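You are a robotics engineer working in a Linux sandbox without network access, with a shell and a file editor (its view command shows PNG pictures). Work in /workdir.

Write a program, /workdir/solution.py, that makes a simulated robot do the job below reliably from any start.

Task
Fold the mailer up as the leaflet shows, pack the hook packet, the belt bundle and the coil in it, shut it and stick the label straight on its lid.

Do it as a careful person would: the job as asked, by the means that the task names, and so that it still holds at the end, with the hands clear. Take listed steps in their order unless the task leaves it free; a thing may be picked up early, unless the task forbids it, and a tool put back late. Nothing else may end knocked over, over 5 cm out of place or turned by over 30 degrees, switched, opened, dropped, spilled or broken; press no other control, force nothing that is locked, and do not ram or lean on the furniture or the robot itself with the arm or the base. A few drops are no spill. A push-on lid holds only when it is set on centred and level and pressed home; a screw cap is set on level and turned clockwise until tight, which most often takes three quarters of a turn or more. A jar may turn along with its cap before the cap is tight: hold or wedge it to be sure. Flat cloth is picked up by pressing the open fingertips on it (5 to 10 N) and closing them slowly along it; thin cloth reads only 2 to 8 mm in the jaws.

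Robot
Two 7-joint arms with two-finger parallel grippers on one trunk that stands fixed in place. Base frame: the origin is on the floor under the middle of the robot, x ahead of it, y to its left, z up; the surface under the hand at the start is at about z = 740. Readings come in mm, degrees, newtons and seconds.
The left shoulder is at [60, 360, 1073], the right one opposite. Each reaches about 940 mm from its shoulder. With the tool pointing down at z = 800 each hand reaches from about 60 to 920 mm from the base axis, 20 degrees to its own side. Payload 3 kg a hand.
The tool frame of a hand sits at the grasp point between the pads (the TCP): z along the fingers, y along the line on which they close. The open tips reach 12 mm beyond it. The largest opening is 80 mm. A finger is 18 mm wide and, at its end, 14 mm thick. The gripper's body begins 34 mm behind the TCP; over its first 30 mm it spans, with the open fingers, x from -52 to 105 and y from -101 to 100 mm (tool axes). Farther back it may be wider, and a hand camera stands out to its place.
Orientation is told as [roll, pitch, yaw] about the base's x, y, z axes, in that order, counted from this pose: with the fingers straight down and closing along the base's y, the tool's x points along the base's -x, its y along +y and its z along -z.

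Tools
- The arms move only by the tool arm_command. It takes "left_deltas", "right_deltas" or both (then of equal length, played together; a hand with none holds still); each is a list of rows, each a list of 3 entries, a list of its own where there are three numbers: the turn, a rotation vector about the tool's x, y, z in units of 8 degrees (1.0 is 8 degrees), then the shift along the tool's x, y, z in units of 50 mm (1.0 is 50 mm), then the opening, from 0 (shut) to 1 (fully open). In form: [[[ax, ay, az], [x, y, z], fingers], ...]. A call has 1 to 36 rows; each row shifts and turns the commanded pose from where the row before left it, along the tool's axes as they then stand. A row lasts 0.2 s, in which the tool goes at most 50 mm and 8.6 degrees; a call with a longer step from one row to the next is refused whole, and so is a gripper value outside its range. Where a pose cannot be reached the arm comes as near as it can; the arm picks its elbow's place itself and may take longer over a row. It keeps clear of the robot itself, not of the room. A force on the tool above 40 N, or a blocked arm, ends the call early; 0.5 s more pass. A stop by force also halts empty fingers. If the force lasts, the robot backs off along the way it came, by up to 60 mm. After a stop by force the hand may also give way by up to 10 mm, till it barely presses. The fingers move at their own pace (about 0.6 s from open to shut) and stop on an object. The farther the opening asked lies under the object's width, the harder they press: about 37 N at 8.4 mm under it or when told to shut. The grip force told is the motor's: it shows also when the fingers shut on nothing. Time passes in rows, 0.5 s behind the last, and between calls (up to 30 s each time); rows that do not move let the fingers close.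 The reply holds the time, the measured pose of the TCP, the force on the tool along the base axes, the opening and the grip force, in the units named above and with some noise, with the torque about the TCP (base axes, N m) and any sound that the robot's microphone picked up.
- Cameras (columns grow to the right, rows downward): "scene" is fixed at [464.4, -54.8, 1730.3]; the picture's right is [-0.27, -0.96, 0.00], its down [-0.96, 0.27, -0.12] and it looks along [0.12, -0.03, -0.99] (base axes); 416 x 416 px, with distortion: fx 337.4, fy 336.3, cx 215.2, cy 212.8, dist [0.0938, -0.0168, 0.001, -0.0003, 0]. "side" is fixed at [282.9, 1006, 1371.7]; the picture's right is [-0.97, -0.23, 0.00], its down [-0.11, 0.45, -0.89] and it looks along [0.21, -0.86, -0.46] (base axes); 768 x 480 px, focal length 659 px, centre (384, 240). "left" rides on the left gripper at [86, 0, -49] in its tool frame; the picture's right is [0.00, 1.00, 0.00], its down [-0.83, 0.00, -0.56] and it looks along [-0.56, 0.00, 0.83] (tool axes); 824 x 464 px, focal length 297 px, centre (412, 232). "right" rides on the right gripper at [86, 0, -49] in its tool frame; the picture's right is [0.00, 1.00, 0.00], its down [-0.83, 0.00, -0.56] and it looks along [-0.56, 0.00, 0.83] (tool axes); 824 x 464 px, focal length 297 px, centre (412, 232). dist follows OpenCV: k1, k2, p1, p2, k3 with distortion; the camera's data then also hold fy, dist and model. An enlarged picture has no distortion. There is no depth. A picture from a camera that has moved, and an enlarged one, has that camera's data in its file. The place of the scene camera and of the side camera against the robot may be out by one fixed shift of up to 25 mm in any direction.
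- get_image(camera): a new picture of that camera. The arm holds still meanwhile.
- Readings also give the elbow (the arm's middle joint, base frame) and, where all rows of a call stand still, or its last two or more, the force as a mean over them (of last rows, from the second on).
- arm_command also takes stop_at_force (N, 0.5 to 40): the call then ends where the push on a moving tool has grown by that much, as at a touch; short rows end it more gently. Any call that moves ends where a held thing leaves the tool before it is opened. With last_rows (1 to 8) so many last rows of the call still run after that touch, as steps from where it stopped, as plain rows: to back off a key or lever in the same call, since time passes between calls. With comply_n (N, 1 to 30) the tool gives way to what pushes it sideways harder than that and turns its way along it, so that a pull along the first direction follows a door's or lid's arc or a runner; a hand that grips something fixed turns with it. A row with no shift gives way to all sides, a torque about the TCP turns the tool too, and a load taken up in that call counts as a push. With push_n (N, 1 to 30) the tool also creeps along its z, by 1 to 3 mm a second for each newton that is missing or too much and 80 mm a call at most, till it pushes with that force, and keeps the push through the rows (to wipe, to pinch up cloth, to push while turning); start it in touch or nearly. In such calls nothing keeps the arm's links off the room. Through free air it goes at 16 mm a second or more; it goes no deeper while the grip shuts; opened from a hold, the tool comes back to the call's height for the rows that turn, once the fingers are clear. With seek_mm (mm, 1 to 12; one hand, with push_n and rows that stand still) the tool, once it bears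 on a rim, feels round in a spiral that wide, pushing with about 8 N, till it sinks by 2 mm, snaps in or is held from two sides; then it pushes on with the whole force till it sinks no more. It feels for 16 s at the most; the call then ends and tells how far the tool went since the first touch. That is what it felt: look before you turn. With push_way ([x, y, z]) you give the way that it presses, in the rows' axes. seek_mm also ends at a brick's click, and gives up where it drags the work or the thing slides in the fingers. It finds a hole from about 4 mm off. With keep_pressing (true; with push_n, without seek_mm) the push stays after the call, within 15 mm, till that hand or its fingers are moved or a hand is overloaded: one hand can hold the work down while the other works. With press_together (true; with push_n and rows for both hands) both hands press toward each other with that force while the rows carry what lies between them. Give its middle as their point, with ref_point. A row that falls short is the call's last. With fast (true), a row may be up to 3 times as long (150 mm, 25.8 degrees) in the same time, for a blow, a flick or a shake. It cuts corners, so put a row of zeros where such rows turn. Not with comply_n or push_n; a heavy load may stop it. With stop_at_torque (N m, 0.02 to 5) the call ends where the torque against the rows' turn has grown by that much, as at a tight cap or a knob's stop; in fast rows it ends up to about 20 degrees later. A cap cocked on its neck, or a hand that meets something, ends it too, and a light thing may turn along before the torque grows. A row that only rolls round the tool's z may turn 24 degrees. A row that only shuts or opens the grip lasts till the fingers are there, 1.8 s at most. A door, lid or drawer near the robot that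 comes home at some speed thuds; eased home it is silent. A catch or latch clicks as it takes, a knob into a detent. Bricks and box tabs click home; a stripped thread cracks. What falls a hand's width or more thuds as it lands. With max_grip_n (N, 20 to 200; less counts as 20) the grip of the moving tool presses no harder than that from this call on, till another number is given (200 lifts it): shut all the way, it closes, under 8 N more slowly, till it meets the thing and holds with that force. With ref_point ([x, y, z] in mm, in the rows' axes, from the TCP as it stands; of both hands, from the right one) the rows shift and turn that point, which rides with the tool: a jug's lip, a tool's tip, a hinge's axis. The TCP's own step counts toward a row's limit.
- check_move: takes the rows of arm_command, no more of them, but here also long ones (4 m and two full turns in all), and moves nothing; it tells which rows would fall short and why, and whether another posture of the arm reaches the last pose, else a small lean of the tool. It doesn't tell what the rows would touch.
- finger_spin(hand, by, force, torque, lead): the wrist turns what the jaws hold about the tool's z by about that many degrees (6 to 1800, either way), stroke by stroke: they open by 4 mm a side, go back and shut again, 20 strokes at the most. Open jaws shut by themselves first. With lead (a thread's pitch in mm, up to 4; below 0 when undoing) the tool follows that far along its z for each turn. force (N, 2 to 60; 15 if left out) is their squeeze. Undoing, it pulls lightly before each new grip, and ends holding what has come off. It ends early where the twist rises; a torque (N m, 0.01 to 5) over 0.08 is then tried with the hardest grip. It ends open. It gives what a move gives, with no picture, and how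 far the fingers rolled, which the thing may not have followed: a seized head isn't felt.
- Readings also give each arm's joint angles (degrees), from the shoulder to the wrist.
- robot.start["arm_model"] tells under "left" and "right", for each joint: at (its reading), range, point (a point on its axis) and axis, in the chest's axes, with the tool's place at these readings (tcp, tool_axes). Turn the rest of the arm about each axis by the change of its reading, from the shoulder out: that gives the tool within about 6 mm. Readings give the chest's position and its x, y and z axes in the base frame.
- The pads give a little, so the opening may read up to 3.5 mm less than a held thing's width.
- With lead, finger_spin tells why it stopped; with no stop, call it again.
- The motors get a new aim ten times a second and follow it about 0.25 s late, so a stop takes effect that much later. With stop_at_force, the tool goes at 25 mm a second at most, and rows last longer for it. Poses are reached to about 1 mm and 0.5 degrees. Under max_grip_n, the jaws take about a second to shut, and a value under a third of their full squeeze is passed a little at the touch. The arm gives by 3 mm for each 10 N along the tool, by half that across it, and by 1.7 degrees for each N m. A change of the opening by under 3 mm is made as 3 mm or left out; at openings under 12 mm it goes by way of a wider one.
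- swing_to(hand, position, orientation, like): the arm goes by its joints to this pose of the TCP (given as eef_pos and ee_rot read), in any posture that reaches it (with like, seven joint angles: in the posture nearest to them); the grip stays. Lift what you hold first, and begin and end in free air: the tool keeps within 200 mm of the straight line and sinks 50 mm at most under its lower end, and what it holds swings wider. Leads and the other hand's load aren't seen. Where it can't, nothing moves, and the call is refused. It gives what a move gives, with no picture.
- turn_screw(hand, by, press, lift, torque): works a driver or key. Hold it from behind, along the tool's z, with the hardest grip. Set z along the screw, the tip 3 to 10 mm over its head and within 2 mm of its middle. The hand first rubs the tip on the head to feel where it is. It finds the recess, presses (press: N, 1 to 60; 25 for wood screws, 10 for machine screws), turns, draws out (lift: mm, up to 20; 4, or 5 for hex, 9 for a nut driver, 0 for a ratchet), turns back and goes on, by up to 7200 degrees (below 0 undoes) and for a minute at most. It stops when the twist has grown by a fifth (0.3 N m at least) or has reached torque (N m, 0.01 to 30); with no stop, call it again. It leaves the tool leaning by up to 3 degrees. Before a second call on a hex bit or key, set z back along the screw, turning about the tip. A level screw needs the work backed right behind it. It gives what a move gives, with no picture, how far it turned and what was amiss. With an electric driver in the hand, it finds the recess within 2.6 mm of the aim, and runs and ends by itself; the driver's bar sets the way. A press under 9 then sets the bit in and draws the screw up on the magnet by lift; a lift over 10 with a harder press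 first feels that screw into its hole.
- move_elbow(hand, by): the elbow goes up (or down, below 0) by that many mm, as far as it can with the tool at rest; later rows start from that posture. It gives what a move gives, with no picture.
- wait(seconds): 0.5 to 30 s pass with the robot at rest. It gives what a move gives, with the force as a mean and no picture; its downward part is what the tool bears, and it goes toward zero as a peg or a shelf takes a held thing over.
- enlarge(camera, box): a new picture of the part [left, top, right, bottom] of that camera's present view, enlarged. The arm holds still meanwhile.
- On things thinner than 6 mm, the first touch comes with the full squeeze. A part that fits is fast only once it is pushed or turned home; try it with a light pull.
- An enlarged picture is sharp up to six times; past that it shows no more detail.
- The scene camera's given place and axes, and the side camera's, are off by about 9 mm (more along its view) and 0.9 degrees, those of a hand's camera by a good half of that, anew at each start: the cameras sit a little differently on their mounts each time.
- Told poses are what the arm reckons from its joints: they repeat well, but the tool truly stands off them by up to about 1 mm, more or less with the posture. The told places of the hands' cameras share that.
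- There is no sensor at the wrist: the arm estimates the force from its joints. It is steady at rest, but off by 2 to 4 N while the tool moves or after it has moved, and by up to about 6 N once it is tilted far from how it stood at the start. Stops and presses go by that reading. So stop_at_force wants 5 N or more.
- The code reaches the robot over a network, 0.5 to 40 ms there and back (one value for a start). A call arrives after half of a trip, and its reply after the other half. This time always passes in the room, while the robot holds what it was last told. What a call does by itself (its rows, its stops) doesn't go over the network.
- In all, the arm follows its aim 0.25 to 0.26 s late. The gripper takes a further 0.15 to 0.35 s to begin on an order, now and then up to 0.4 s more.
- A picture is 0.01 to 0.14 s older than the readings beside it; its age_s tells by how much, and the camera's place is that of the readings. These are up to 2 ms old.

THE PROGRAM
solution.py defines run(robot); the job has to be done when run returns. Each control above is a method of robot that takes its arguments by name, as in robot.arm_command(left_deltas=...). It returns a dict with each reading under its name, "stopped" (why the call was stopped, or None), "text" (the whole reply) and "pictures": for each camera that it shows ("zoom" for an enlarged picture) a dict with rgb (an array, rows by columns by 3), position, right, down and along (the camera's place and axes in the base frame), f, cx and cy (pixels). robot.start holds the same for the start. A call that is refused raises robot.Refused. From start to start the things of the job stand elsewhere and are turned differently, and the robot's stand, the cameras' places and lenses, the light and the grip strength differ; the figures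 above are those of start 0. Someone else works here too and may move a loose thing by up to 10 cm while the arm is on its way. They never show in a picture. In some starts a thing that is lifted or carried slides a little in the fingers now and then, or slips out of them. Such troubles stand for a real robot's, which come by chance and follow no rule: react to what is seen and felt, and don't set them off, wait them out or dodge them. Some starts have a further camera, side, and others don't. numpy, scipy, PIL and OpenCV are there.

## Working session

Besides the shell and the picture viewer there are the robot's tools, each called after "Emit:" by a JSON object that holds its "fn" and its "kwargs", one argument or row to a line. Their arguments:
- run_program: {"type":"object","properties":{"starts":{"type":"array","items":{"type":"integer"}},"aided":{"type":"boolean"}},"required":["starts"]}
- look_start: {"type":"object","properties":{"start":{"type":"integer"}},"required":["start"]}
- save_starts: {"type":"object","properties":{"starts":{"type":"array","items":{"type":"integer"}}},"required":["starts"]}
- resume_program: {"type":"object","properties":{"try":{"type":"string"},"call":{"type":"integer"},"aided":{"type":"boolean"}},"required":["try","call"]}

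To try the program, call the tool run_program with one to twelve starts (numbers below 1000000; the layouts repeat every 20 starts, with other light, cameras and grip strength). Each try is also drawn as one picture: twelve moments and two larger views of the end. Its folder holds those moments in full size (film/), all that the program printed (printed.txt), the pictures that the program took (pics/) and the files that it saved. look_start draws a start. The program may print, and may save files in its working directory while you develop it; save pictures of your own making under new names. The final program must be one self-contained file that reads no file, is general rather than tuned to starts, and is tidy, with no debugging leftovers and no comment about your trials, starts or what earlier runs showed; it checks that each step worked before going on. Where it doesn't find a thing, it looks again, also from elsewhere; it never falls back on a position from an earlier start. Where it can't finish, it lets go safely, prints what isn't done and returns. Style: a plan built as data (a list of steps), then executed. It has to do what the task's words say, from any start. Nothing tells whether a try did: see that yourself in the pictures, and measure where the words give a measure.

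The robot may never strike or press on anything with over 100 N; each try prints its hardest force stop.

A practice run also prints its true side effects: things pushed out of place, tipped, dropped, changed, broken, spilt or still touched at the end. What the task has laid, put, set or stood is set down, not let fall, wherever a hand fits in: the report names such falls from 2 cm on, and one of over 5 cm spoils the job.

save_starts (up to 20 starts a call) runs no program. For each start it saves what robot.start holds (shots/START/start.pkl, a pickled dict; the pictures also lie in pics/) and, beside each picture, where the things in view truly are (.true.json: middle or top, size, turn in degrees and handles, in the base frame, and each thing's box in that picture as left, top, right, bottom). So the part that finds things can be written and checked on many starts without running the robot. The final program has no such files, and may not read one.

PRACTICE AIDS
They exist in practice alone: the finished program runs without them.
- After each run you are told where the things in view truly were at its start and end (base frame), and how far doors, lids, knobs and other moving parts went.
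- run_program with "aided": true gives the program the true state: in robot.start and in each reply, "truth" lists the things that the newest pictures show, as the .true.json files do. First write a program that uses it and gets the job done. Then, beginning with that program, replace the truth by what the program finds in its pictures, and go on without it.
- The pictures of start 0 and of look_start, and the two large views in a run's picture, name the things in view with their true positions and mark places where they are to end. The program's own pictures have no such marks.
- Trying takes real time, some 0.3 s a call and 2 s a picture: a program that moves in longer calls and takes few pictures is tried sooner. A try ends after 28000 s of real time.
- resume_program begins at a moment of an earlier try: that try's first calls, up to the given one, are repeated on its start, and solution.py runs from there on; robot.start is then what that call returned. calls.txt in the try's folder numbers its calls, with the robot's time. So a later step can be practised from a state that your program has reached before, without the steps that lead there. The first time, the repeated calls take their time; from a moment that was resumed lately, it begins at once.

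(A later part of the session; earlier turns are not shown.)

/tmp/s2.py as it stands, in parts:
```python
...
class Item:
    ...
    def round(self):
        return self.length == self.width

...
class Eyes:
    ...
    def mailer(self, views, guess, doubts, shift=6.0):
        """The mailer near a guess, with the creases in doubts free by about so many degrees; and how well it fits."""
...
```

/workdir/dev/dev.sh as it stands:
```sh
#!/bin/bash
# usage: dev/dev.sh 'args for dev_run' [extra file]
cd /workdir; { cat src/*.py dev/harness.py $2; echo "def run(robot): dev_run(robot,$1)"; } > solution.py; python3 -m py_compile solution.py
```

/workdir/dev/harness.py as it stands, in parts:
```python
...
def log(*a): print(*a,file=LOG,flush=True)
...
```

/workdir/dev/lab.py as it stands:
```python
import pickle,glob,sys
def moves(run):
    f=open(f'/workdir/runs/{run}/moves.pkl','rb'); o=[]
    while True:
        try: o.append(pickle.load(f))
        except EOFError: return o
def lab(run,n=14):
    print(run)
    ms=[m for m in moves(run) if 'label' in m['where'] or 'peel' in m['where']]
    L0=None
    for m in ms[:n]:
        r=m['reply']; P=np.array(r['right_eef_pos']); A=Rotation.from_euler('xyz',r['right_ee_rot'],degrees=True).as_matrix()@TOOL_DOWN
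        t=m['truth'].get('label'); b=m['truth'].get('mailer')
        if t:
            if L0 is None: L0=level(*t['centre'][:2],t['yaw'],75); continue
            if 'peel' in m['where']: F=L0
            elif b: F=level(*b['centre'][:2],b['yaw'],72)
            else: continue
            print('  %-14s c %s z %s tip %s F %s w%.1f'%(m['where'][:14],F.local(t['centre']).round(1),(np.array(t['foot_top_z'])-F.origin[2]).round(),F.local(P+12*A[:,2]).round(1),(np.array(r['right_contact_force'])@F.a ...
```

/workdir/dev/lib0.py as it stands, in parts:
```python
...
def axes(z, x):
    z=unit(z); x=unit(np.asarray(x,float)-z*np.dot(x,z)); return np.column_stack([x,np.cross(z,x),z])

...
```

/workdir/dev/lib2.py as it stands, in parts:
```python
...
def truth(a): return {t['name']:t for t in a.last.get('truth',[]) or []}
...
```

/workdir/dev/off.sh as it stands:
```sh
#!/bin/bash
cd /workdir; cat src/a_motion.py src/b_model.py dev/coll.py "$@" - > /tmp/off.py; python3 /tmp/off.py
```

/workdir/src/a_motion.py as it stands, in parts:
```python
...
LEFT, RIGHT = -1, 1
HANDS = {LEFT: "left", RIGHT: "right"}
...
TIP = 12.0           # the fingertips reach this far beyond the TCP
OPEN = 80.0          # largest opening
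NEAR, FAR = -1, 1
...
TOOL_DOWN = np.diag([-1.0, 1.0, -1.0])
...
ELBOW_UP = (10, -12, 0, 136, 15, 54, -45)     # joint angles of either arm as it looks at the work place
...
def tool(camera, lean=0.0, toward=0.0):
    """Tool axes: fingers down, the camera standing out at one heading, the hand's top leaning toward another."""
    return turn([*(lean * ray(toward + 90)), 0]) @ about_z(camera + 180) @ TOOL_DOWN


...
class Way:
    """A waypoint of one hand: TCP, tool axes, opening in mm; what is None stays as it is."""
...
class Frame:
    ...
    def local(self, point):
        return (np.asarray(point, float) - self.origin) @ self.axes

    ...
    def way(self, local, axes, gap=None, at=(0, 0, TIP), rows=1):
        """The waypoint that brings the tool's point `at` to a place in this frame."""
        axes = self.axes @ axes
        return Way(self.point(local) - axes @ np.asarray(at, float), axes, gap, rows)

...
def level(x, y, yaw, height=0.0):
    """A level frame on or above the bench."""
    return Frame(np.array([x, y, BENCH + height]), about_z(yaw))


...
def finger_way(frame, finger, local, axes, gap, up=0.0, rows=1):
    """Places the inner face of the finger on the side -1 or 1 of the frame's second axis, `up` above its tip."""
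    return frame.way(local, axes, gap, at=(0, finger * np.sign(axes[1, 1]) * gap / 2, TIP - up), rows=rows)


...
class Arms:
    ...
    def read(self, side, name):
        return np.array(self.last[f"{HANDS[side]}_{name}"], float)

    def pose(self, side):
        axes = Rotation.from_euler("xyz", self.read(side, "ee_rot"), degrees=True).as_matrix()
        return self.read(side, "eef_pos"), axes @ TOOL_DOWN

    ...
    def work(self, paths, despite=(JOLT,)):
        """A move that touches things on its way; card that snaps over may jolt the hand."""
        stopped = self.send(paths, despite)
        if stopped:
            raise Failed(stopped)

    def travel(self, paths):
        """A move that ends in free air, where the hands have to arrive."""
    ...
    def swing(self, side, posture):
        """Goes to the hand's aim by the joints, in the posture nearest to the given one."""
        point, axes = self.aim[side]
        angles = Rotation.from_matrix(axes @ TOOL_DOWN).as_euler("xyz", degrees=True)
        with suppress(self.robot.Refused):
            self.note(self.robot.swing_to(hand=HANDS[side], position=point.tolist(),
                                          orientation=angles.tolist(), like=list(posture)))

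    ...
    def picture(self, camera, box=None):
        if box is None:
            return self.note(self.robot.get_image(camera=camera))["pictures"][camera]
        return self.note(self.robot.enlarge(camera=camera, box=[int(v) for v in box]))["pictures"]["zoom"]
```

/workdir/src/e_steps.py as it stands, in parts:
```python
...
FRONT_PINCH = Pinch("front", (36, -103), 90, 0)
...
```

```bash
cd /workdir; dev/L 080_start24 3 34 190
```

```text
== 3 fold the front wall up
 51 128.9  L[0,0,0] w80.0 >434,1,742 y-90 t0 
 52 129.6  R[0,3,2] w79.6 >434,1,742 y-90 t0 
 53 134.3 lift_front:1205/fold_front L[1,0,0] w0.0 R[0,0,2] w79.6 J[54,23,-10,148,-47,4,2] >434,1,742 y-90 t0 
 54 136.9 lift_front:1206/fold_front L[3,1,3] w0.0 R[-3,0,0] w80.0 J[55,26,-12,146,-48,3,3] >433,0,742 y-90 t0 
 55 138.8 lift_front:1208/fold_front R[-2,1,-1] w79.6 J[74,16,-30,149,-66,7,22] >434,-2,742 y-90 t0 
 56 142.2 lift_front:1210/fold_front L[-3,0,2] w0.0 R[0,1,0] w79.6 J[90,18,-37,145,-108,29,70] >476,7,742 y-92 t0 
 57 143.9 lift_front:1211/fold_front R[-2,1,0] w79.6 J[88,21,-36,144,-110,28,72] >476,7,742 y-92 t0 
 58 149.5 lift_front:1212/fold_front R[1,2,2] w0.0 J[90,26,-34,144,-110,29,79] >476,7,742 y-92 t0 
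 59 153.2 lift_front:1213/fold_front L[1,0,0] w0.0 >477,8,742 y-92 t0 
!! Trouble at 'fold the front wall up': there is no card in the fingers
 60 155.2 let_go:931 R[1,2,2] w30.0 J[90,26,-34,144,-110,29,79] >477,8,742 y-92 t0 
 61 157.7 let_go:933 R[0,2,-1] w30.0 J[95,-25,-32,158,-82,54,32] >477,8,742 y-92 t0 
 62 160.2 views:880/look L[1,1,0] w80.0 R[0,1,0] w80.0 J[96,-53,-74,134,-43,65,-44] >477,8,742 y-92 t0 
LOOK True [0.99] 0.6s at [476.7, 6.6, -91.7] off [-0.3, -1.4, 0.3] tilt 0 |  | true 
   J [[37, -12, -24, 136, 11, 52, -83], [96, -53, -74, 134, -43, 65, -44]]
 65 161.8  L[1,0,0] w80.0 >477,8,742 y-92 t0 
 66 164.2  R[0,0,1] w80.0 >477,8,742 y-92 t0 
 67 168.0 slide_blank:1045/fold_front L[1,1,1] w0.0 J[36,20,-5,155,14,6,-74] R[0,1,2] w0.0 >477,8,742 y-92 t0 
 70 171.0 slide_blank:1049/fold_front L[1,1,1] w0.0 J[35,22,-4,154,14,5,-74] R[-2,1,2] w0.0 >477,8,742 y-92 t0 
 71 173.6 slide_blank:1053/fold_front L[2,1,-1] w0.0 J[39,20,-2,158,15,2,-70] R[3,-1,0] w0.0 >435,1,742 y-92 t0 
 72 175.3 slide_blank:1055/fold_front L[1,0,-2] w0.0 R[1,0,-2] w0.0 >435,1,742 y-92 t0 
 73 177.7 views:880/look L[0,0,-1] w79.6 R[-1,1,0] w79.6 >435,1,742 y-92 t0 
LOOK True [0.98] 0.7s at [435.0, -0.3, -92.4] off [-0.0, -1.3, -0.4] tilt 0 |  | true 
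   J [[45, -23, -30, 145, 2, 51, -75], [41, -22, -26, 145, 5, 51, -77]]
 76 179.4  L[0,0,0] w79.6 >435,1,742 y-92 t0 
 77 180.2  R[0,1,0] w79.6 >435,1,742 y-92 t0 
 78 184.8 lift_front:1205/fold_front L[0,0,1] w0.0 R[0,1,2] w79.6 J[52,23,-8,147,-49,6,6] >435,1,742 y-92 t0 
 79 187.3 lift_front:1206/fold_front L[2,0,2] w0.0 R[-2,-1,0] w80.0 J[54,26,-10,146,-49,4,6] >435,0,742 y-92 t0 
 80 189.2 lift_front:1208/fold_front R[-1,1,-1] w79.6 J[70,16,-25,149,-65,9,23] >435,-1,742 y-92 t0 
 81 192.6 lift_front:1210/fold_front L[-1,0,3] w0.0 R[-3,2,2] w79.6 J[86,18,-33,146,-107,30,69] >473,10,742 y-92 t0 
 82 194.3 lift_front:1211/fold_front R[-2,0,2] w79.6 J[87,21,-35,143,-109,28,71] >473,10,742 y-92 t0 
 83 199.9 lift_front:1212/fold_front R[0,1,1] w0.0 J[87,25,-31,144,-110,31,78] >473,10,742 y-92 t0 
 84 203.6 lift_front:1213/fold_front L[1,0,0] w0.0 >474,10,742 y-92 t0 
```

```bash
cd /workdir && dev/L 080_start23 14 48 190
```

```text
== 14 fold the tuck flap
298 749.6  L[1,-1,0] w80.0 J[127,31,-119,137,46,66,-107] >461,-10,741 y-90 t0 
299 754.4  R[0,0,0] w79.5 J[-86,62,109,137,-49,70,-39] >461,-10,741 y-90 t0 
300 759.0 take:317/hold_side L[2,-1,-1] w40.0 J[130,70,-64,144,111,28,-20] >461,-10,741 y-90 t0 
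301 761.9 take:318/hold_side L[3,0,-1] w9.3 J[130,70,-64,144,111,28,-20] >461,-11,741 y-90 t0 
302 762.9 hold_side:1450/fold_flap L[3,0,-1] w9.3 J[130,70,-64,144,112,28,-20] >461,-10,742 y-90 t0 
303 764.2 bear_down:312/hold_side L[3,-2,17] w9.3 m6 J[130,70,-64,144,112,28,-21] >461,-10,742 y-90 t0 
304 765.9 fold_flap:1488 L[3,-2,15] w9.3 m6 J[130,70,-64,144,112,28,-20] R[0,0,1] w69.4 J[-55,46,94,117,-48,74,-33] >461,-10,741 y-90 t0 
305 768.0 take:317/fold_flap L[3,-2,16] w9.3 m6 J[130,70,-64,144,112,28,-21] R[1,1,-1] w69.4 J[-33,54,78,103,-42,81,-32] >461,-10,742 y-90 t0 
306 771.4 take:318/fold_flap L[2,-1,16] w9.3 m6 J[130,70,-64,144,112,28,-21] R[2,0,0] w2.7 J[-33,54,78,104,-42,81,-32] >461,-10,742 y-90 t0 fl=-0
307 775.1 fold_flap:1491 L[0,-1,17] w9.3 m6 J[130,70,-64,144,112,27,-21] R[2,-2,11] w2.7 m2 J[-32,29,68,137,-122,52,39] >461,-10,741 y-90 t0 li=-41 fl=98
308 778.6 wait:331/fold_flap L[2,-1,15] w9.3 J[130,70,-64,144,112,27,-21] R[3,-2,12] w2.6 J[-32,29,68,137,-123,52,39] >461,-10,741 y-90 t0 
309 780.6 fold_flap:1493 L[2,-1,16] w9.3 m6 J[130,70,-64,144,112,27,-21] R[0,1,6] w2.6 J[-40,37,76,126,-71,48,-10] >461,-10,741 y-90 t0 li=-36 fl=57
310 782.3 leave:327/fold_flap L[2,-1,16] w9.3 m6 J[130,70,-64,144,112,27,-21] R[-1,0,2] w29.8 J[-40,37,76,126,-71,48,-10] >461,-10,741 y-90 t0 li=-25 fl=49
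311 783.5 leave:328/fold_flap L[3,-1,16] w9.3 m6 J[130,70,-64,144,112,27,-21] R[1,1,2] w29.6 J[-49,34,87,128,-65,51,-13] >461,-10,741 y-90 t0 fl=44
312 785.6 leave:327/fold_flap L[3,0,-2] w30.2 m6 J[130,70,-64,144,112,27,-21] >461,-10,741 y-90 t0 Li=95
313 787.0 leave:328/fold_flap L[3,-1,-1] w30.2 J[142,62,-71,152,99,25,-12] >461,-10,741 y-90 t0 li=-15
314 790.9 views:880/look L[0,1,0] w80.0 J[125,33,-117,136,47,68,-108] R[1,0,1] w80.0 J[-87,58,109,137,-46,68,-41] >461,-10,741 y-90 t0 
LOOK True [0.84] 1.6s at [460.9, -11.9, -89.5] off [-0.1, -1.9, 0.5] tilt 0 | li -17/-15 fl 46/44 | true fr=90 ba=89 li=-15 fl=44 Lw=94 Lfe=90 Lbe=90 Lo=90 Lt=84 Li=95 Rw=95 Rfe=90 Rbe=90 Ro
   J [[125, 33, -117, 136, 47, 68, -108], [-87, 58, 109, 137, -46, 68, -41]]
== 15 shut the lid
317 793.6  L[1,1,-1] w80.0 J[127,31,-119,137,45,66,-107] >461,-10,741 y-90 t0 
318 794.4  R[0,0,2] w80.0 J[-86,62,109,137,-49,70,-39] >461,-10,741 y-90 t0 
319 799.0 take:317/hold_side L[2,-2,0] w40.0 J[130,70,-64,143,111,27,-19] >461,-10,741 y-90 t0 
320 802.0 take:318/hold_side L[1,-2,-1] w9.3 J[130,70,-64,143,111,27,-19] >461,-12,741 y-89 t0 
321 802.9 hold_side:1450/tuck_flap L[0,-2,-1] w9.3 J[130,70,-64,144,112,28,-21] >461,-11,742 y-90 t0 
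322 804.2 bear_down:312/hold_side L[0,-2,16] w9.3 m6 J[130,70,-64,144,112,28,-21] >461,-10,741 y-90 t0 
323 807.2 tuck_flap:1514/shut_lid L[1,-3,14] w9.3 m6 J[130,70,-64,144,112,27,-21] R[1,1,-2] w55.0 J[-14,67,68,69,-36,101,-43] >461,-10,741 y-90 t0 
324 812.5 tuck_flap:1515/shut_lid L[1,-2,13] w9.3 m6 J[130,70,-64,144,112,27,-21] R[1,3,2] w38.1 m3 J[-31,62,74,104,-36,86,-32] >461,-10,741 y-90 t0 li=7 fl=117
325 814.7 leave:327/tuck_flap L[1,-1,-1] w40.3 m6 J[130,70,-64,144,112,27,-21] >461,-10,741 y-90 t0 
326 816.0 leave:328/tuck_flap L[3,-2,-1] w40.3 J[140,63,-70,151,102,25,-14] >461,-10,741 y-90 t0 
327 818.0 tuck_flap:1518/shut_lid L[1,1,0] w40.3 J[146,56,-122,163,50,66,-38] >461,-10,742 y-90 t0 
328 823.5 tuck_flap:1520/shut_lid R[0,0,7] w38.1 J[-29,32,68,146,-110,48,38] >475,-9,741 y-90 t0 ba=91 li=68 fl=94
329 825.6 tuck_flap:1521/shut_lid R[1,0,5] w78.6 J[-38,40,74,143,-74,44,3] >467,-10,741 y-92 t0 fl=66
330 828.6 shut_lid:1534 R[-3,-6,20] w78.1 m7 J[-36,44,70,140,-70,46,-2] >467,-11,741 y-92 t0 li=87 fl=44
331 839.1 wait:331/shut_lid R[-2,-5,19] w78.1 J[-36,44,70,140,-70,45,-2] >467,-10,741 y-92 t0 fl=38
332 840.5 shut_lid:1536 R[2,2,0] w78.4 J[-49,43,88,141,-57,54,-10] >465,-11,741 y-93 t0 li=54 fl=51
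333 843.6 views:880/look L[1,-2,-1] w80.0 J[140,22,-129,138,37,60,-100] R[0,1,2] w78.4 J[-86,61,109,137,-48,70,-39] >465,-11,741 y-93 t0 
LOOK True [0.66] 1.8s at [464.9, -11.5, -92.3] off [-0.1, -0.5, 0.7] tilt 0 | li 56/54 | true fr=91 ba=91 li=54 fl=51 Lw=94 Lfe=90 Lbe=90 Lo=90 Lt=85 Li=95 Rw=94 Rfe=90 Rbe=90 Ro=90 Rt=83 Ri
   J [[140, 22, -129, 138, 37, 60, -100], [-86, 61, 109, 137, -48, 70, -39]]
336 846.8  L[2,-2,0] w80.0 J[127,31,-119,137,46,66,-107] >465,-11,741 y-93 t0 
337 847.5  R[0,0,1] w78.4 J[-86,62,109,137,-49,70,-39] >465,-11,741 y-93 t0 
338 851.9 take:317/hold_side L[1,-2,1] w40.0 J[128,69,-64,143,114,27,-27] >498,-23,741 y-104 t0 li=82 fl=68
339 855.2 take:318/hold_side L[0,-1,1] w0.0 J[128,69,-64,143,114,27,-27] >503,-21,741 y-107 t0 li=74
!! Trouble at 'shut the lid': there is no card in the fingers
340 856.9 let_go:931 L[1,-1,0] w29.9 J[128,69,-64,143,114,27,-27] >507,-30,741 y-107 t0 li=71 fl=71
341 859.3 let_go:933 L[0,-1,-1] w30.1 J[154,61,-101,155,69,37,-4] >507,-30,741 y-107 t0 li=54 fl=66
342 863.0 views:880/look L[2,0,-2] w80.0 J[140,21,-129,137,36,60,-100] R[0,1,-1] w78.4 J[-85,62,108,136,-49,70,-40] >507,-30,741 y-107 t0 
```

```bash
cd /workdir && for r in 080_start{22,34,31,32,36,21,23,24} 079_start{29,35}; do echo "$r $(grep -m1 '^edge' runs/$r/log.txt | cut -c1-24) $(grep -B3 -m1 '== 3' runs/$r/log.txt | grep LOOK | cut -c20-90)"; grep -E 'lift_front' runs/$r/log.txt | sed -n 2,4p | sed -E 's/J\[[^]]*\]//g; s/lift_front:[0-9]+\/fold_front//; s/ w[0-9.]+//g' | cut -c10-90 | tr '\n' '|'; echo; done
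```

```text
080_start22 edge 221.25 back 722.5 s 7s at [332.5, 177.8, -89.6] off [-0.5, -1.2, 0.4] tilt 0 |  | true 
  L[6,1,-2] m3  R[-3,0,2] m3 >330,178,742 y-90 t0 |  R[-2,1,-1] m2 >330,177,768 y-90 t11 ba=3 li=4 fl=2|  L[0,0,-1]  R[0,0,1]  >418,176,770 y-89 t11 |
080_start34 edge 318.75 back 817.5 s 8s at [430.3, 70.2, -90.0] off [-1.7, 0.2, 0.0] tilt 0 |  | true 
  L[8,2,-1] m3 R[-3,-1,1] m2  >429,68,742 y-90 t0 |  R[0,-3,0] >429,68,768 y-90 t11 ba=4 li=4 fl=2|  L[1,1,0] R[-1,2,-2]  >477,65,770 y-89 t11 |
080_start31 edge 271.25 back 760.0 s 8s at [384.2, 189.1, -89.6] off [1.2, 0.1, 0.4] tilt 0 |  | true 
  L[6,2,0] m3  R[-5,-1,0] m3 >382,188,742 y-90 t0 |  R[-2,0,-1] >382,188,768 y-90 t10 ba=3 li=4 fl=3|  L[0,0,1] R[-1,0,-1]  >456,184,770 y-89 t10 |
080_start32 edge 321.25 back 772.5 s 2s at [434.5, 169.7, -88.6] off [0.5, 0.7, 0.4] tilt 0 |  | true 
  L[2,4,2] m2 R[-3,-1,1] m2 >433,168,742 y-89 t0 |  R[-1,1,0] >435,167,766 y-88 t10 ba=3 li=4 fl=2|  L[-3,0,3] R[0,0,0]  >473,166,767 y-89 t10 |
080_start36 edge 368.75 back 887.5 s 8s at [477.5, 129.9, -89.9] off [-1.5, 0.9, 0.1] tilt 0 |  | true 
  L[5,3,-2] m3 R[-7,-3,2] m3 >476,127,742 y-90 t0 |  R[-2,-1,-1] >476,127,767 y-90 t11 ba=4 li=4 fl=2|  L[3,2,-1] R[-1,-1,-2]  >501,124,770 y-89 t11 |
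080_start21 edge 271.25 back 750.0 s 8s at [381.5, -0.1, -89.3] off [-1.5, -0.1, -0.3] tilt 0 |  | true 
  L[3,4,3] m3  R[-5,-2,3] m2  >380,-2,742 y-89 t0 |  R[-2,0,0] m2  >380,-3,768 y-89 t10 ba=3 li=4 fl=2|  L[-2,-1,1] R[-2,2,-2]  >447,-5,770 y-89 t10 |
080_start23 edge 318.75 back 900.0 s 8s at [431.7, 28.3, -88.4] off [-0.3, -1.7, 0.6] tilt 0 |  | true 
  L[7,1,0] m3 R[-6,-1,1] m2  >430,28,742 y-88 t0 |  L[6,0,0] R[-2,-2,2]  >430,28,766 y-88 t11 ba=4 li=5 fl=2|  L[0,1,-2] R[1,-2,4]  >467,27,770 y-89 t11 |
080_start24 edge 321.25 back 862.5 s 9s at [433.6, -0.5, -90.5] off [-0.4, -1.5, -0.5] tilt 0 |  | true 
  L[3,1,3] R[-3,0,0]  >433,0,742 y-90 t0 |  R[-2,1,-1]  >434,-2,742 y-90 t0 |  L[-3,0,2] R[0,1,0]  >476,7,742 y-92 t0 |
079_start29 edge 271.25 back 745.0 s 9s at [384.4, 188.1, -89.9] off [0.4, -1.9, 0.1] tilt 0 |  | true 
  L[5,1,2] m3  R[-7,-1,0] m3 >382,188,742 y-90 t0 |  R[-3,0,-1] m2 >382,188,767 y-90 t11 ba=4 li=5 fl=2|  L[2,-1,0] R[0,1,-2]  >441,185,770 y-89 t11 |
079_start35 edge 223.75 back 737.5 s 7s at [337.9, 59.3, -89.1] off [0.9, -0.7, -0.1] tilt 0 |  | true 
  L[5,3,-1] m3  R[-6,-5,2] m3  >335,59,742 y-89 t0 |  R[-7,-2,1] m2  >335,59,767 y-89 t11 ba=4 li=5|  L[-1,0,-1] R[-3,-1,1]  >434,57,770 y-89 t11 fl=2|
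```

```bash
cd /workdir && for r in 080_start{22,34,31,32,36,21,23} 079_start{29,34,35} 078_start{7,8,13,11}; do echo -n "$r "; awk '/== 15/,/== 16/' runs/$r/log.txt | grep -E 'tuck_flap:|shut_lid:' | grep -E ' R\[' | grep -v 'w55' | head -5 | sed -E 's/J\[[^]]*\]//g; s/(tuck_flap|shut_lid):[0-9]+(\/shut_lid)?//; s/L\[[^]]*\] w[0-9.]+( m[0-9])?//; s/ w[0-9.]+//g; s/,74[0-9]//; s/ t0//; s/ +/ /g' | cut -c11-90 | tr '\n' '|'; echo; done
```

```text
080_start22 R[0,1,8] m2 >462,-11 y-90 li=7 fl=118|R[0,1,7] m2 >461,-11 y-90 |R[1,1,3] m14 >468,-11 y-90 li=58 fl=110 stopped in row 25 (right hand): the forc|R[1,1,3] >470,-11 y-90 li=67 fl=105|R[1,0,3] >462,-13 y-92 |
080_start34 R[2,2,2] >462,-11 y-90 |R[3,1,6] m2 >462,-11 y-90 li=4 fl=118|R[2,0,6] >462,-11 y-89 ba=91|R[3,-2,1] >468,-11 y-90 li=66 fl=109|R[6,0,4] >460,-12 y-92 fl=106|
080_start31 R[-1,2,5] m2 >460,49 y-90 li=3 fl=117|R[-2,2,4] >463,48 y-90 li=65 fl=115|R[0,1,3] >456,48 y-92 fl=106|R[-3,0,8] m3 >455,48 y-92 li=92 fl=88|R[-1,1,1] >455,48 y-92 |
080_start32 R[-2,0,5] >460,-11 y-90 li=4 fl=119|R[1,2,4] >464,-10 y-90 li=65 fl=114|R[3,1,4] >457,-12 y-92 fl=106|R[-2,-2,8] m3 >457,-12 y-92 li=92 fl=88|R[0,0,0] >457,-12 y-92 |
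080_start36 R[0,0,-3] >466,-11 y-90 |R[0,-1,2] m2 >466,-11 y-90 li=3 fl=117|R[2,1,1] m15 >474,-10 y-90 li=58 fl=108 stopped in row 25 (right hand): the forc|R[0,1,2] >475,-10 y-90 li=67 fl=105|R[1,2,1] >466,-11 y-93 |
080_start21 R[-1,2,3] m2 >462,-11 y-90 li=5 fl=117|R[1,0,4] >467,-11 y-90 li=65 fl=111|R[2,1,3] >458,-12 y-92 fl=106|R[0,0,8] m3 >458,-12 y-92 li=92 fl=88|R[-1,-1,1] >458,-12 y-92 |
080_start23 R[1,3,2] m3 >461,-10 y-90 li=7 fl=117|R[0,0,7] >475,-9 y-90 ba=91 li=68 fl=94|R[1,0,5] >467,-10 y-92 fl=66|R[-3,-6,20] m7 >467,-11 y-92 li=87 fl=44|R[2,2,0] >465,-11 y-93 li=54 fl=51|
079_start29 R[1,0,3] m2 >460,-11 y-90 li=5 fl=120 Lw=94 Rw=93|R[0,0,1] >463,-11 y-90 ba=91 li=64 fl=116|R[2,0,3] >458,-12 y-92 fl=106|R[-1,-3,7] m3 >457,-12 y-92 li=92 fl=88|R[0,0,-2] >457,-12 y-92 |
079_start34 R[0,0,2] >462,-11 y-90 |R[3,2,4] >462,-11 y-90 li=6 fl=118|R[3,2,4] >466,-12 y-90 ba=91 li=65 fl=112|R[5,1,5] >457,-14 y-92 fl=106|R[2,-3,6] m3 >457,-14 y-92 li=91 fl=88|
079_start35 R[0,0,5] >460,-10 y-90 li=5 fl=120|R[-2,0,4] >466,-9 y-90 li=66 fl=111|R[3,0,5] >459,-11 y-92 fl=106|R[-2,-2,12] m3 >459,-11 y-92 li=92 fl=88|R[-1,-1,0] >459,-11 y-92 |
078_start7 R[-1,0,4] m2 >466,-11 y-90 li=6 fl=118 Rw=93|R[1,0,4] >471,-11 y-90 ba=91 li=66 fl=108|R[1,3,3] >462,-12 y-93 fl=106|R[1,0,10] m3 >462,-12 y-93 li=92 fl=88|R[1,3,0] >462,-12 y-93 |
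078_start8 R[-2,0,3] >460,-11 y-90 li=3 fl=119|R[-2,-4,4] >463,-11 y-90 ba=91 li=64 fl=115|R[1,0,4] >455,-12 y-93 fl=106|R[-1,-3,7] m3 >455,-12 y-93 li=92 fl=88|R[-1,-1,0] >455,-12 y-93 |
078_start13 R[-1,0,6] >461,-11 y-90 li=5 fl=119|R[-1,2,7] >461,-11 y-90 |R[3,2,5] >464,-11 y-90 ba=91 li=64 fl=114|R[4,1,4] >457,-12 y-92 fl=106|R[0,-1,12] m3 >457,-13 y-92 li=92 fl=88|
078_start11 R[0,0,0] >460,49 y-90 |R[0,0,4] m2 >460,49 y-90 li=1 fl=119|R[1,0,4] >461,49 y-90 ba=91 li=64|R[2,2,3] >454,48 y-92 fl=106|R[-1,-1,9] m3 >454,48 y-92 li=92 fl=88|
```

```bash
cd /workdir && dev/off.sh dev/lab.py <<'E'
for run in ['080_start%d'%n for n in (24,32,21,22,34,23,31,36)]:
    ms=[m for m in moves(run) if m['where'].startswith('lift_front')]
    for k in range(0,len(ms),7):
        o=run[4:]
        for m in ms[k:k+3]:
            r=m['reply']; t=m['truth']['mailer']; F=level(*t['centre'][:2],t['yaw'])
            for s,h in HANDS.items():
                P=np.array(r[h+'_eef_pos']); A=Rotation.from_euler('xyz',r[h+'_ee_rot'],degrees=True).as_matrix()@TOOL_DOWN
                if m is ms[k]: continue
                c=P+A@([9,0,12] if s<0 else [0,-np.sign((F.axes.T@A)[1,1])*40,6])
                o+=' %s%s d%s'%(h[0],F.local(c).round(1).tolist(),((P-m['aim'][s][0])@F.axes).round(1).tolist()[1:])
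            o+=' |' 
        print(o.replace(', ',','))
E
grep -c . runs/080_start24/log.txt; grep -E 'LOOK|lift_front:120[68]' runs/080_start24/log.txt | tail -9 | cut -c1-140
```

```text
start24 | l[-103.6,216.1,2.2] d[0.1,1.2] r[35.7,-122.7,0.1] d[-1.0,0.0] | l[-105.4,215.0,2.2] d[0.0,1.2] r[33.2,-122.3,50.4] d[-0.6,0.3] |
start24 | l[-104.2,215.8,2.1] d[0.6,1.1] r[35.9,-122.9,0.3] d[-0.7,0.3] | l[-105.5,215.5,2.0] d[0.3,1.0] r[34.4,-121.9,50.6] d[-0.5,0.4] |
start24 | l[-104.6,215.1,2.2] d[0.3,1.2] r[35.4,-123.1,0.7] d[-0.7,0.6] | l[-106.0,214.0,2.1] d[0.3,1.1] r[34.4,-123.0,50.1] d[-0.6,0.2] |
start32 | l[-110.0,216.8,2.2] d[1.5,1.2] r[35.2,-122.1,-0.0] d[-1.8,-0.2] | l[-106.8,216.2,2.3] d[1.0,1.3] r[32.5,-122.5,50.2] d[-0.6,0.2] |
start21 | l[-107.5,219.0,2.5] d[2.4,1.5] r[34.5,-123.1,0.2] d[-2.3,-0.1] | l[-108.1,217.9,1.8] d[1.3,0.8] r[33.0,-121.5,49.8] d[-1.9,-0.2] |
start22 | l[-108.3,218.5,2.0] d[2.1,1.0] r[37.2,-122.5,0.1] d[-3.1,-0.3] | l[-108.5,217.6,2.1] d[1.3,1.1] r[35.9,-120.2,50.8] d[-1.9,0.6] |
start34 | l[-109.8,218.4,2.2] d[2.7,1.2] r[34.2,-123.0,-0.0] d[-2.3,-0.2] | l[-108.4,217.4,1.9] d[1.7,0.9] r[34.6,-121.0,50.5] d[-1.2,0.4] |
start23 | l[-107.0,219.4,1.9] d[2.4,0.9] r[35.7,-123.0,-0.1] d[-2.4,-0.3] | l[-105.6,218.2,1.8] d[1.2,0.8] r[35.7,-121.1,49.5] d[-1.5,-0.6] |
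start31 | l[-109.7,218.2,2.0] d[2.1,1.1] r[36.4,-122.2,0.1] d[-2.6,-0.2] | l[-108.8,217.3,2.2] d[1.2,1.2] r[35.4,-120.1,50.3] d[-1.5,0.1] |
start36 | l[-110.5,218.2,2.1] d[2.3,1.1] r[33.9,-123.0,0.2] d[-2.5,0.1] | l[-110.1,217.0,2.1] d[1.2,1.1] r[33.4,-120.8,50.5] d[-1.3,0.3] |
126
LOOK True [0.98] 0.7s at [435.0, -0.3, -92.4] off [-0.0, -1.3, -0.4] tilt 0 |  | true 
 79 187.3 lift_front:1206/fold_front L[2,0,2] w0.0 R[-2,-1,0] w80.0 J[54,26,-10,146,-49,4,6] >435,0,742 y-92 t0 
 80 189.2 lift_front:1208/fold_front R[-1,1,-1] w79.6 J[70,16,-25,149,-65,9,23] >435,-1,742 y-92 t0 
LOOK True [0.98] 0.5s at [473.3, 8.6, -92.4] off [-0.7, -1.4, -0.4] tilt 0 |  | true 
LOOK True [0.99] 0.6s at [435.8, -0.2, -93.3] off [-0.2, -1.2, -0.3] tilt 0 |  | true 
104 237.1 lift_front:1206/fold_front L[2,1,2] w0.0 R[-2,-1,0] w80.0 J[52,26,-9,145,-49,4,7] >436,0,742 y-93 t0 
105 239.0 lift_front:1208/fold_front R[1,1,-1] w80.0 J[72,16,-26,148,-64,10,23] >437,-1,742 y-93 t0 
LOOK True [0.98] 0.7s at [476.2, 10.3, -92.6] off [0.2, -1.7, 0.4] tilt 0 |  | true 
LOOK True [0.99] 0.7s at [435.2, 0.5, -93.4] off [-0.8, -1.5, -0.4] tilt 0 |  | true 
```

```bash
cd /workdir && dev/off.sh dev/lab.py <<'E'
for run in ['080_start%d'%n for n in (24,32,21,22,34,23)]:
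    al=moves(run)
    ms=[m for m in al if m['where'].startswith('lift_front')][:7]
    print(run,'stop dz',[round(float((np.array(m['reply']['left_eef_pos'])-m['aim'][-1][0])[2]),1) for m in ms],'Fz',[round(m['reply']['left_contact_force'][2]) for m in ms])
    ms=[m for m in al if m['where'].startswith('slide_blank')][:4]
    print('      slide dz',[[round(float((np.array(m['reply'][h+'_eef_pos'])-m['aim'][s][0])[2]),1) for m in ms] for s,h in HANDS.items()])
E
ls runs/080_start24/film | head -20
```

```text
080_start24 stop dz [-0.2, 1.2, 1.2, 0.9, 0.9, 0.9, 0.1] Fz [0, 3, 3, 2, 3, 3, 0]
      slide dz [[-0.2, 0.4, 0.2, 0.6], [-0.7, 0.1, 0.0, -0.6]]
080_start32 stop dz [0.2, 1.2, 1.3, 1.5, 1.5, 1.4, 0.4] Fz [-1, 2, 3, 3, 4, 4, -1]
      slide dz [[-0.6, 0.5, 0.2, -0.8], [0.3, 0.4, -0.4, 0.2]]
080_start21 stop dz [0.4, 1.5, 0.8, 1.1, 1.1, 1.1, 1.1] Fz [2, 3, 3, 1, 1, 0, 1]
      slide dz [[0.1, 0.6, -0.1, 0.0], [-0.1, 0.2, 0.4, 0.0]]
080_start22 stop dz [0.1, 1.0, 1.1, 1.2, 1.3, 1.3, 0.9] Fz [0, -2, -2, -1, 0, -1, -1]
      slide dz [[-0.1, 0.4, 0.5, 0.6], [-0.6, 0.0, 0.1, 0.1]]
080_start34 stop dz [-0.2, 1.2, 0.9, 1.3, 1.3, 1.3, 1.1] Fz [-1, -1, -1, 0, 1, 0, 0]
      slide dz [[-0.2, 0.1, 0.1, 0.2], [0.0, 0.3, 0.3, 0.6]]
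080_start23 stop dz [-0.4, 0.9, 0.8, 0.8, 0.7, 0.8, 0.9] Fz [0, 0, 0, -2, 0, -1, 1]
      slide dz [[0.0, -0.1, -0.1, -0.1], [0.5, 0.6, 0.7, 0.4]]
00_0s.png
01_34s.png
02_60s.png
03_76s.png
04_97s.png
05_109s.png
06_134s.png
07_153s.png
08_180s.png
09_218s.png
10_242s.png
11_281s.png
```

```bash
cd /workdir && grep -E 'saved s(2|14) ' runs/080_start24/log.txt runs/080_start23/log.txt; cat > /tmp/x1.py <<'E'
def exp(job,R):
    arms,frame=job.arms,job.mailer.frame
    def stop(slack,z,rows=1,lean=12):
        return frame.way((-106 - max(slack, 0), 222 + slack, z), tool(-90, lean, -90), 0, at=(9, 0, TIP), rows=rows)
    def lip(slack, z, lean, depth, gap=OPEN, rows=1):
        return finger_way(frame, NEAR, (FRONT_PINCH.spot[0], -122 - slack, z), tool(0, lean, -90), gap, depth, rows)
    def st(tag):
        t=R.truth['mailer']; F=level(*t['centre'][:2],t['yaw']); P,A=arms.pose(LEFT)
        log('#',tag,F.local(P+A@[9,0,12]).round(1),((P-arms.aim[LEFT][0])@F.axes).round(1),((arms.pose(RIGHT)[0]-arms.aim[RIGHT][0])@F.axes).round(1),(arms.read(LEFT,'contact_force')@F.axes).round(1))
    for s in HANDS: arms.swing(s,ELBOW_UP)
    arms.travel({LEFT: [stop(8, z) for z in (130, 6)], RIGHT: [lip(6, z, 10, 6) for z in (130, 12)]}); st('above')
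    for z in (3,1):
        arms.work({LEFT:[stop(6,z,3),Way()]}); st('z%g'%z)
    arms.work({RIGHT: [lip(5, 0, 10, 6), lip(0, 0, 10, 6)]})
    for z in (1,0):
        for sl in (2,0,-2,-4,-6,-7.5):
            arms.work({LEFT:[stop(sl,z,2),Way()]}); st('z%g slack %g'%(z,sl))
        arms.picture('left',(312,250,512,400))
        arms.work({LEFT:[stop(6,z,4),stop(6,z-1,3),Way()]}); st('back, z-1')
E
dev/dev.sh "state='080_start24/s2.pkl',last=2,truth_folds=False,after=exp" /tmp/x1.py
```

```text
runs/080_start24/log.txt:-- saved s2 at call 50, real 256 s
runs/080_start23/log.txt:-- saved s2 at call 60, real 276 s
runs/080_start23/log.txt:-- saved s14 at call 316, real 1573 s
```

Emit:
{"fn": "resume_program", "kwargs": {
  "try": "080_start24",
  "call": 50,
  "aided": true
}}

```text
start 24: the program ran to its end; ended at 155 s after 22 calls; force stops 0; side effects: none; picture: runs/081_start24/film.png
truly, at the start (base frame, mm): mailer middle [508.0, -65.0, 741.0], turned -109.0 degrees; hook packet middle [455.0, 245.0, 748.0], turned -6.0 degrees; mailer inside top [512.0, -67.0, 743.0], turned -109.0 degrees; belt bundle middle [404.0, 168.0, 748.0], turned -133.0 degrees; coil middle [605.0, 316.0, 748.0], turned 142.0 degrees; label middle [683.0, -401.0, 815.0], turned -91.0 degrees; mailer right back ear middle [551.0, -211.0, 741.0], turned to 0.0 degrees (shut 90.0, open 0.0); mailer right outer wall middle [464.0, -196.0, 741.0], turned to -0.0 degrees (shut 90.0, open 0.0); mailer right wall top middle [452.0, -232.0, 741.0], turned to 0.0 degrees (shut 90.0, open 0.0); mailer right inner wall middle [440.0, -268.0, 741.0], turned to 0.0 degrees (shut 90.0, open 0.0); mailer right lid wing middle [637.0, -233.0, 741.0], turned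 to 0.0 degrees (shut 90.0, open 0.0); mailer left inner wall middle [576.0, 137.0, 741.0], turned to 0.0 degrees (shut 90.0, open 0.0); mailer right front ear middle [386.0, -155.0, 741.0], turned to -0.0 degrees (shut 90.0, open 0.0); mailer back wall middle [592.0, -94.0, 741.0], turned to -0.0 degrees (shut 90.0, open 0.0); mailer left wall top middle [564.0, 101.0, 741.0], turned to 0.0 degrees (shut 90.0, open 0.0); mailer lid middle [674.0, -121.0, 741.0], turned to -0.0 degrees (shut 90.0, open 0.0)
truly, at the end (base frame, mm): mailer middle [435.0, 1.0, 742.0], turned -90.0 degrees; hook packet middle [439.0, 330.0, 748.0], turned 0.0 degrees; mailer inside top [439.0, 1.0, 743.0], turned -90.0 degrees; belt bundle middle [378.0, 421.0, 748.0], turned -133.0 degrees; coil middle [605.0, 316.0, 748.0], turned 142.0 degrees; label middle [683.0, -401.0, 815.0], turned -91.0 degrees; mailer front wall middle [347.0, 1.0, 742.0], turned to -0.0 degrees (shut 90.0, open 0.0); mailer left lid wing middle [610.0, 119.0, 742.0], turned to -0.0 degrees (shut 90.0, open 0.0); mailer right front ear middle [348.0, -123.0, 742.0], turned to 0.0 degrees (shut 90.0, open 0.0); mailer tuck flap middle [694.0, 2.0, 742.0], turned to 0.0 degrees (shut 90.0, open 0.0); mailer lid middle [610.0, 2.0, 742.0], turned to 0.0 degrees (shut 90.0, open 0.0); mailer right outer wall middle [435.0, -137.0, 742.0], turned to 0.0 degrees (shut 90.0, open 0.0); mailer left back ear middle [522.0, 125.0, 742.0], turned to 0.0 degrees (shut 90.0, open 0.0); mailer left front ear middle [348.0, 125.0, 742.0], turned to 0.0 degrees (shut 90.0, open 0.0); mailer right wall top middle [435.0, -175.0, 742.0], turned to 0.0 degrees (shut 90.0, open 0.0); mailer back wall middle [523.0, 1.0, 742.0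], turned to 0.0 degrees (shut 90.0, open 0.0)
truly, parts that move: mailer right back ear turns from 90 (shut) to 0 (open) degrees: 0 at the start, 0 to 0 on the way, 0 at the end; mailer right outer wall turns from 90 (shut) to 0 (open) degrees: -0 at the start, -0 to -0 on the way, 0 at the end; mailer right wall top turns from 90 (shut) to 0 (open) degrees: 0 at the start, 0 to 0 on the way, 0 at the end; mailer right inner wall turns from 90 (shut) to 0 (open) degrees: 0 at the start, 0 to 0 on the way, 0 at the end; mailer right lid wing turns from 90 (shut) to 0 (open) degrees: 0 at the start, 0 to 0 on the way, 0 at the end; mailer left inner wall turns from 90 (shut) to 0 (open) degrees: 0 at the start, 0 to 0 on the way, 0 at the end; mailer right front ear turns from 90 (shut) to 0 (open) degrees: -0 at the start, -0 to -0 on the way, 0 at the end; mailer back wall turns from 90 (shut) to 0 (open) degrees: -0 at the start, -0 to -0 on the way, 0 at the end
ok to step 2
```

```bash
cd /workdir; r=$(ls runs | tail -1); echo $r; grep '^#' runs/$r/log.txt; ls runs/$r/pics
```

```text
081_start24
# above [-110.5  230.2    6. ] [ 0.2 -0.4 -0. ] [0.8 0.  0.1] [0.3 0.1 1.7]
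# z3 [-108.1  228.3    3.2] [ 0.6 -0.2  0.2] [ 0.5 -0.3  0.1] [-0.1  0.6  1.3]
# z1 [-108.3  228.1    1.1] [ 0.4 -0.4  0.1] [ 0.5 -0.3  0. ] [0.2 0.2 1.8]
# z1 slack 2 [-104.5  224.5    0.9] [ 0.2 -0.  -0.1] [ 0.  -0.4 -0.2] [-1.2  1.1  0.6]
# z1 slack 0 [-106.1  220.8    1. ] [ 0.6  0.1 -0. ] [ 0.1 -0.4 -0.2] [-1.6  0.9 -0.2]
# z1 slack -2 [-102.7  221.8    1.1] [0.1 0.3 0.1] [ 0.2 -0.9 -0.4] [-1.5  3.2  0. ]
# z1 slack -4 [-103.3  220.8    0.9] [-0.5  1.3 -0.1] [ 0.5 -1.6 -0.6] [-2.1  4.3  0.2]
# z1 slack -6 [-103.9  219.8    0.9] [-1.1  1.3 -0.1] [ 0.7 -2.2 -0.7] [-2.1  6.1 -0.4]
# z1 slack -7.5 [-104.8  219.4    0.7] [-2.   1.4 -0.3] [ 0.8 -2.7 -0.8] [-2.2  7.8 -0.5]
# back, z-1 [-108.1  227.    -0.7] [-0.4 -0.5 -0.7] [ 0.1  0.1 -0.2] [ 1.2 -0.2  0.5]
# z0 slack 2 [-104.6  223.2   -0.5] [ 0.1 -0.3 -0.5] [ 0.1  0.1 -0.2] [1.  1.  0.5]
# z0 slack 0 [-103.1  221.7   -0.5] [-0.3  0.2 -0.5] [ 0.2  0.  -0.3] [0.4 1.4 0.3]
# z0 slack -2 [-103.9  221.1   -0. ] [-0.1  0.6 -0. ] [ 0.3 -0.4 -0.4] [-0.5  3.2  0.2]
# z0 slack -4 [-103.9  220.4    0.5] [-1.1  0.9  0.5] [ 0.5 -1.2 -0.4] [-1.7  4.3  1. ]
# z0 slack -6 [-104.3  220.3    0.3] [-1.5  1.8  0.3] [ 0.8 -1.9 -0.7] [-2.5  6.1  1.4]
# z0 slack -7.5 [-104.7  220.3   -0. ] [-1.9  2.2 -0. ] [ 0.9 -2.4 -0.8] [-3.2  7.1  0.6]
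# back, z-1 [-108.7  226.9   -0.6] [ 0.  -0.6  0.4] [ 0.   0.4 -0.2] [-0.2 -0.7  0.7]
066_right.json
066_right.png
081_zoom.json
081_zoom.png
090_zoom.json
090_zoom.png
```

View /workdir/runs/081_start24/pics/081_zoom.png

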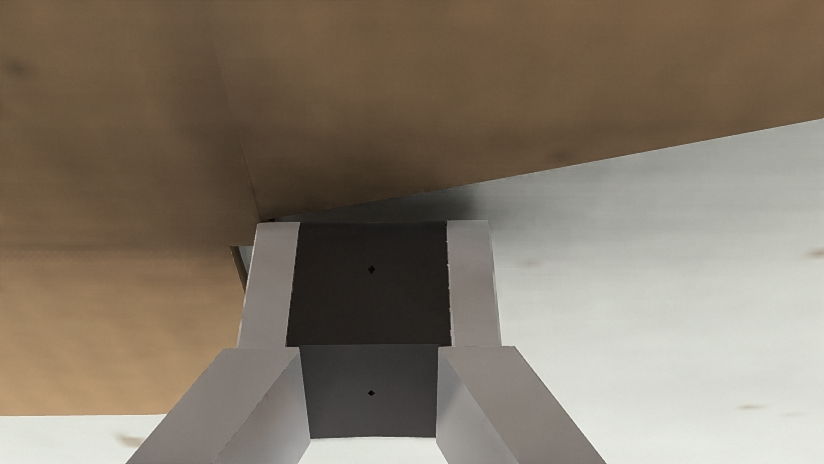

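```bash
cd /workdir && dev/off.sh dev/lab.py <<'E'
m=[m for m in moves('080_start24') if m['where'].startswith('lift_front')][1]
for r in m['args']['left_deltas']: print(np.round(np.array(r[0])*8,2),np.round(np.array(r[1])*50,2),r[2])
print(m['reply']['text'][-300:])
E
```

```text
[ 0.  0. -0.] [ 0.75 -0.5   1.12] 0.0
[0. 0. 0.] [ 0.75 -0.5   1.12] 0.0
[-0. -0.  0.] [ 0.75 -0.5   1.12] 0.0
[0. 0. 0.] [ 0.75 -0.5   1.12] 0.0
[0. 0. 0.] [ 2.2  -1.   -0.47] 0.0
[0. 0. 0.] [ 2.2  -1.   -0.47] 0.0
[0. 0. 0.] [ 2.2  -1.   -0.47] 0.0
[0. 0. 0.] [ 2.2  -1.   -0.47] 0.0
[0. 0. 0.] [ 2.2  -1.   -0.47] 0.0
[0. 0. 0.] [ 2.2  -1.   -0.47] 0.0
.6, 146.1, -48.4, 2.7, 3.2]
right_elbow: [194.2, -199.0, 1322.9]
left joints allow a turn about the tool's z of: [270.0, -130.0]
right joints allow a turn about the tool's z of: [210.0, -230.0]
chest position: [-0.1, 0.1, 1072.9]
chest axes: [[1.0, 0.0, 0.0001], [0.0, 1.0, 0.0], [-0.0001, 0.0, 1.0]]
```

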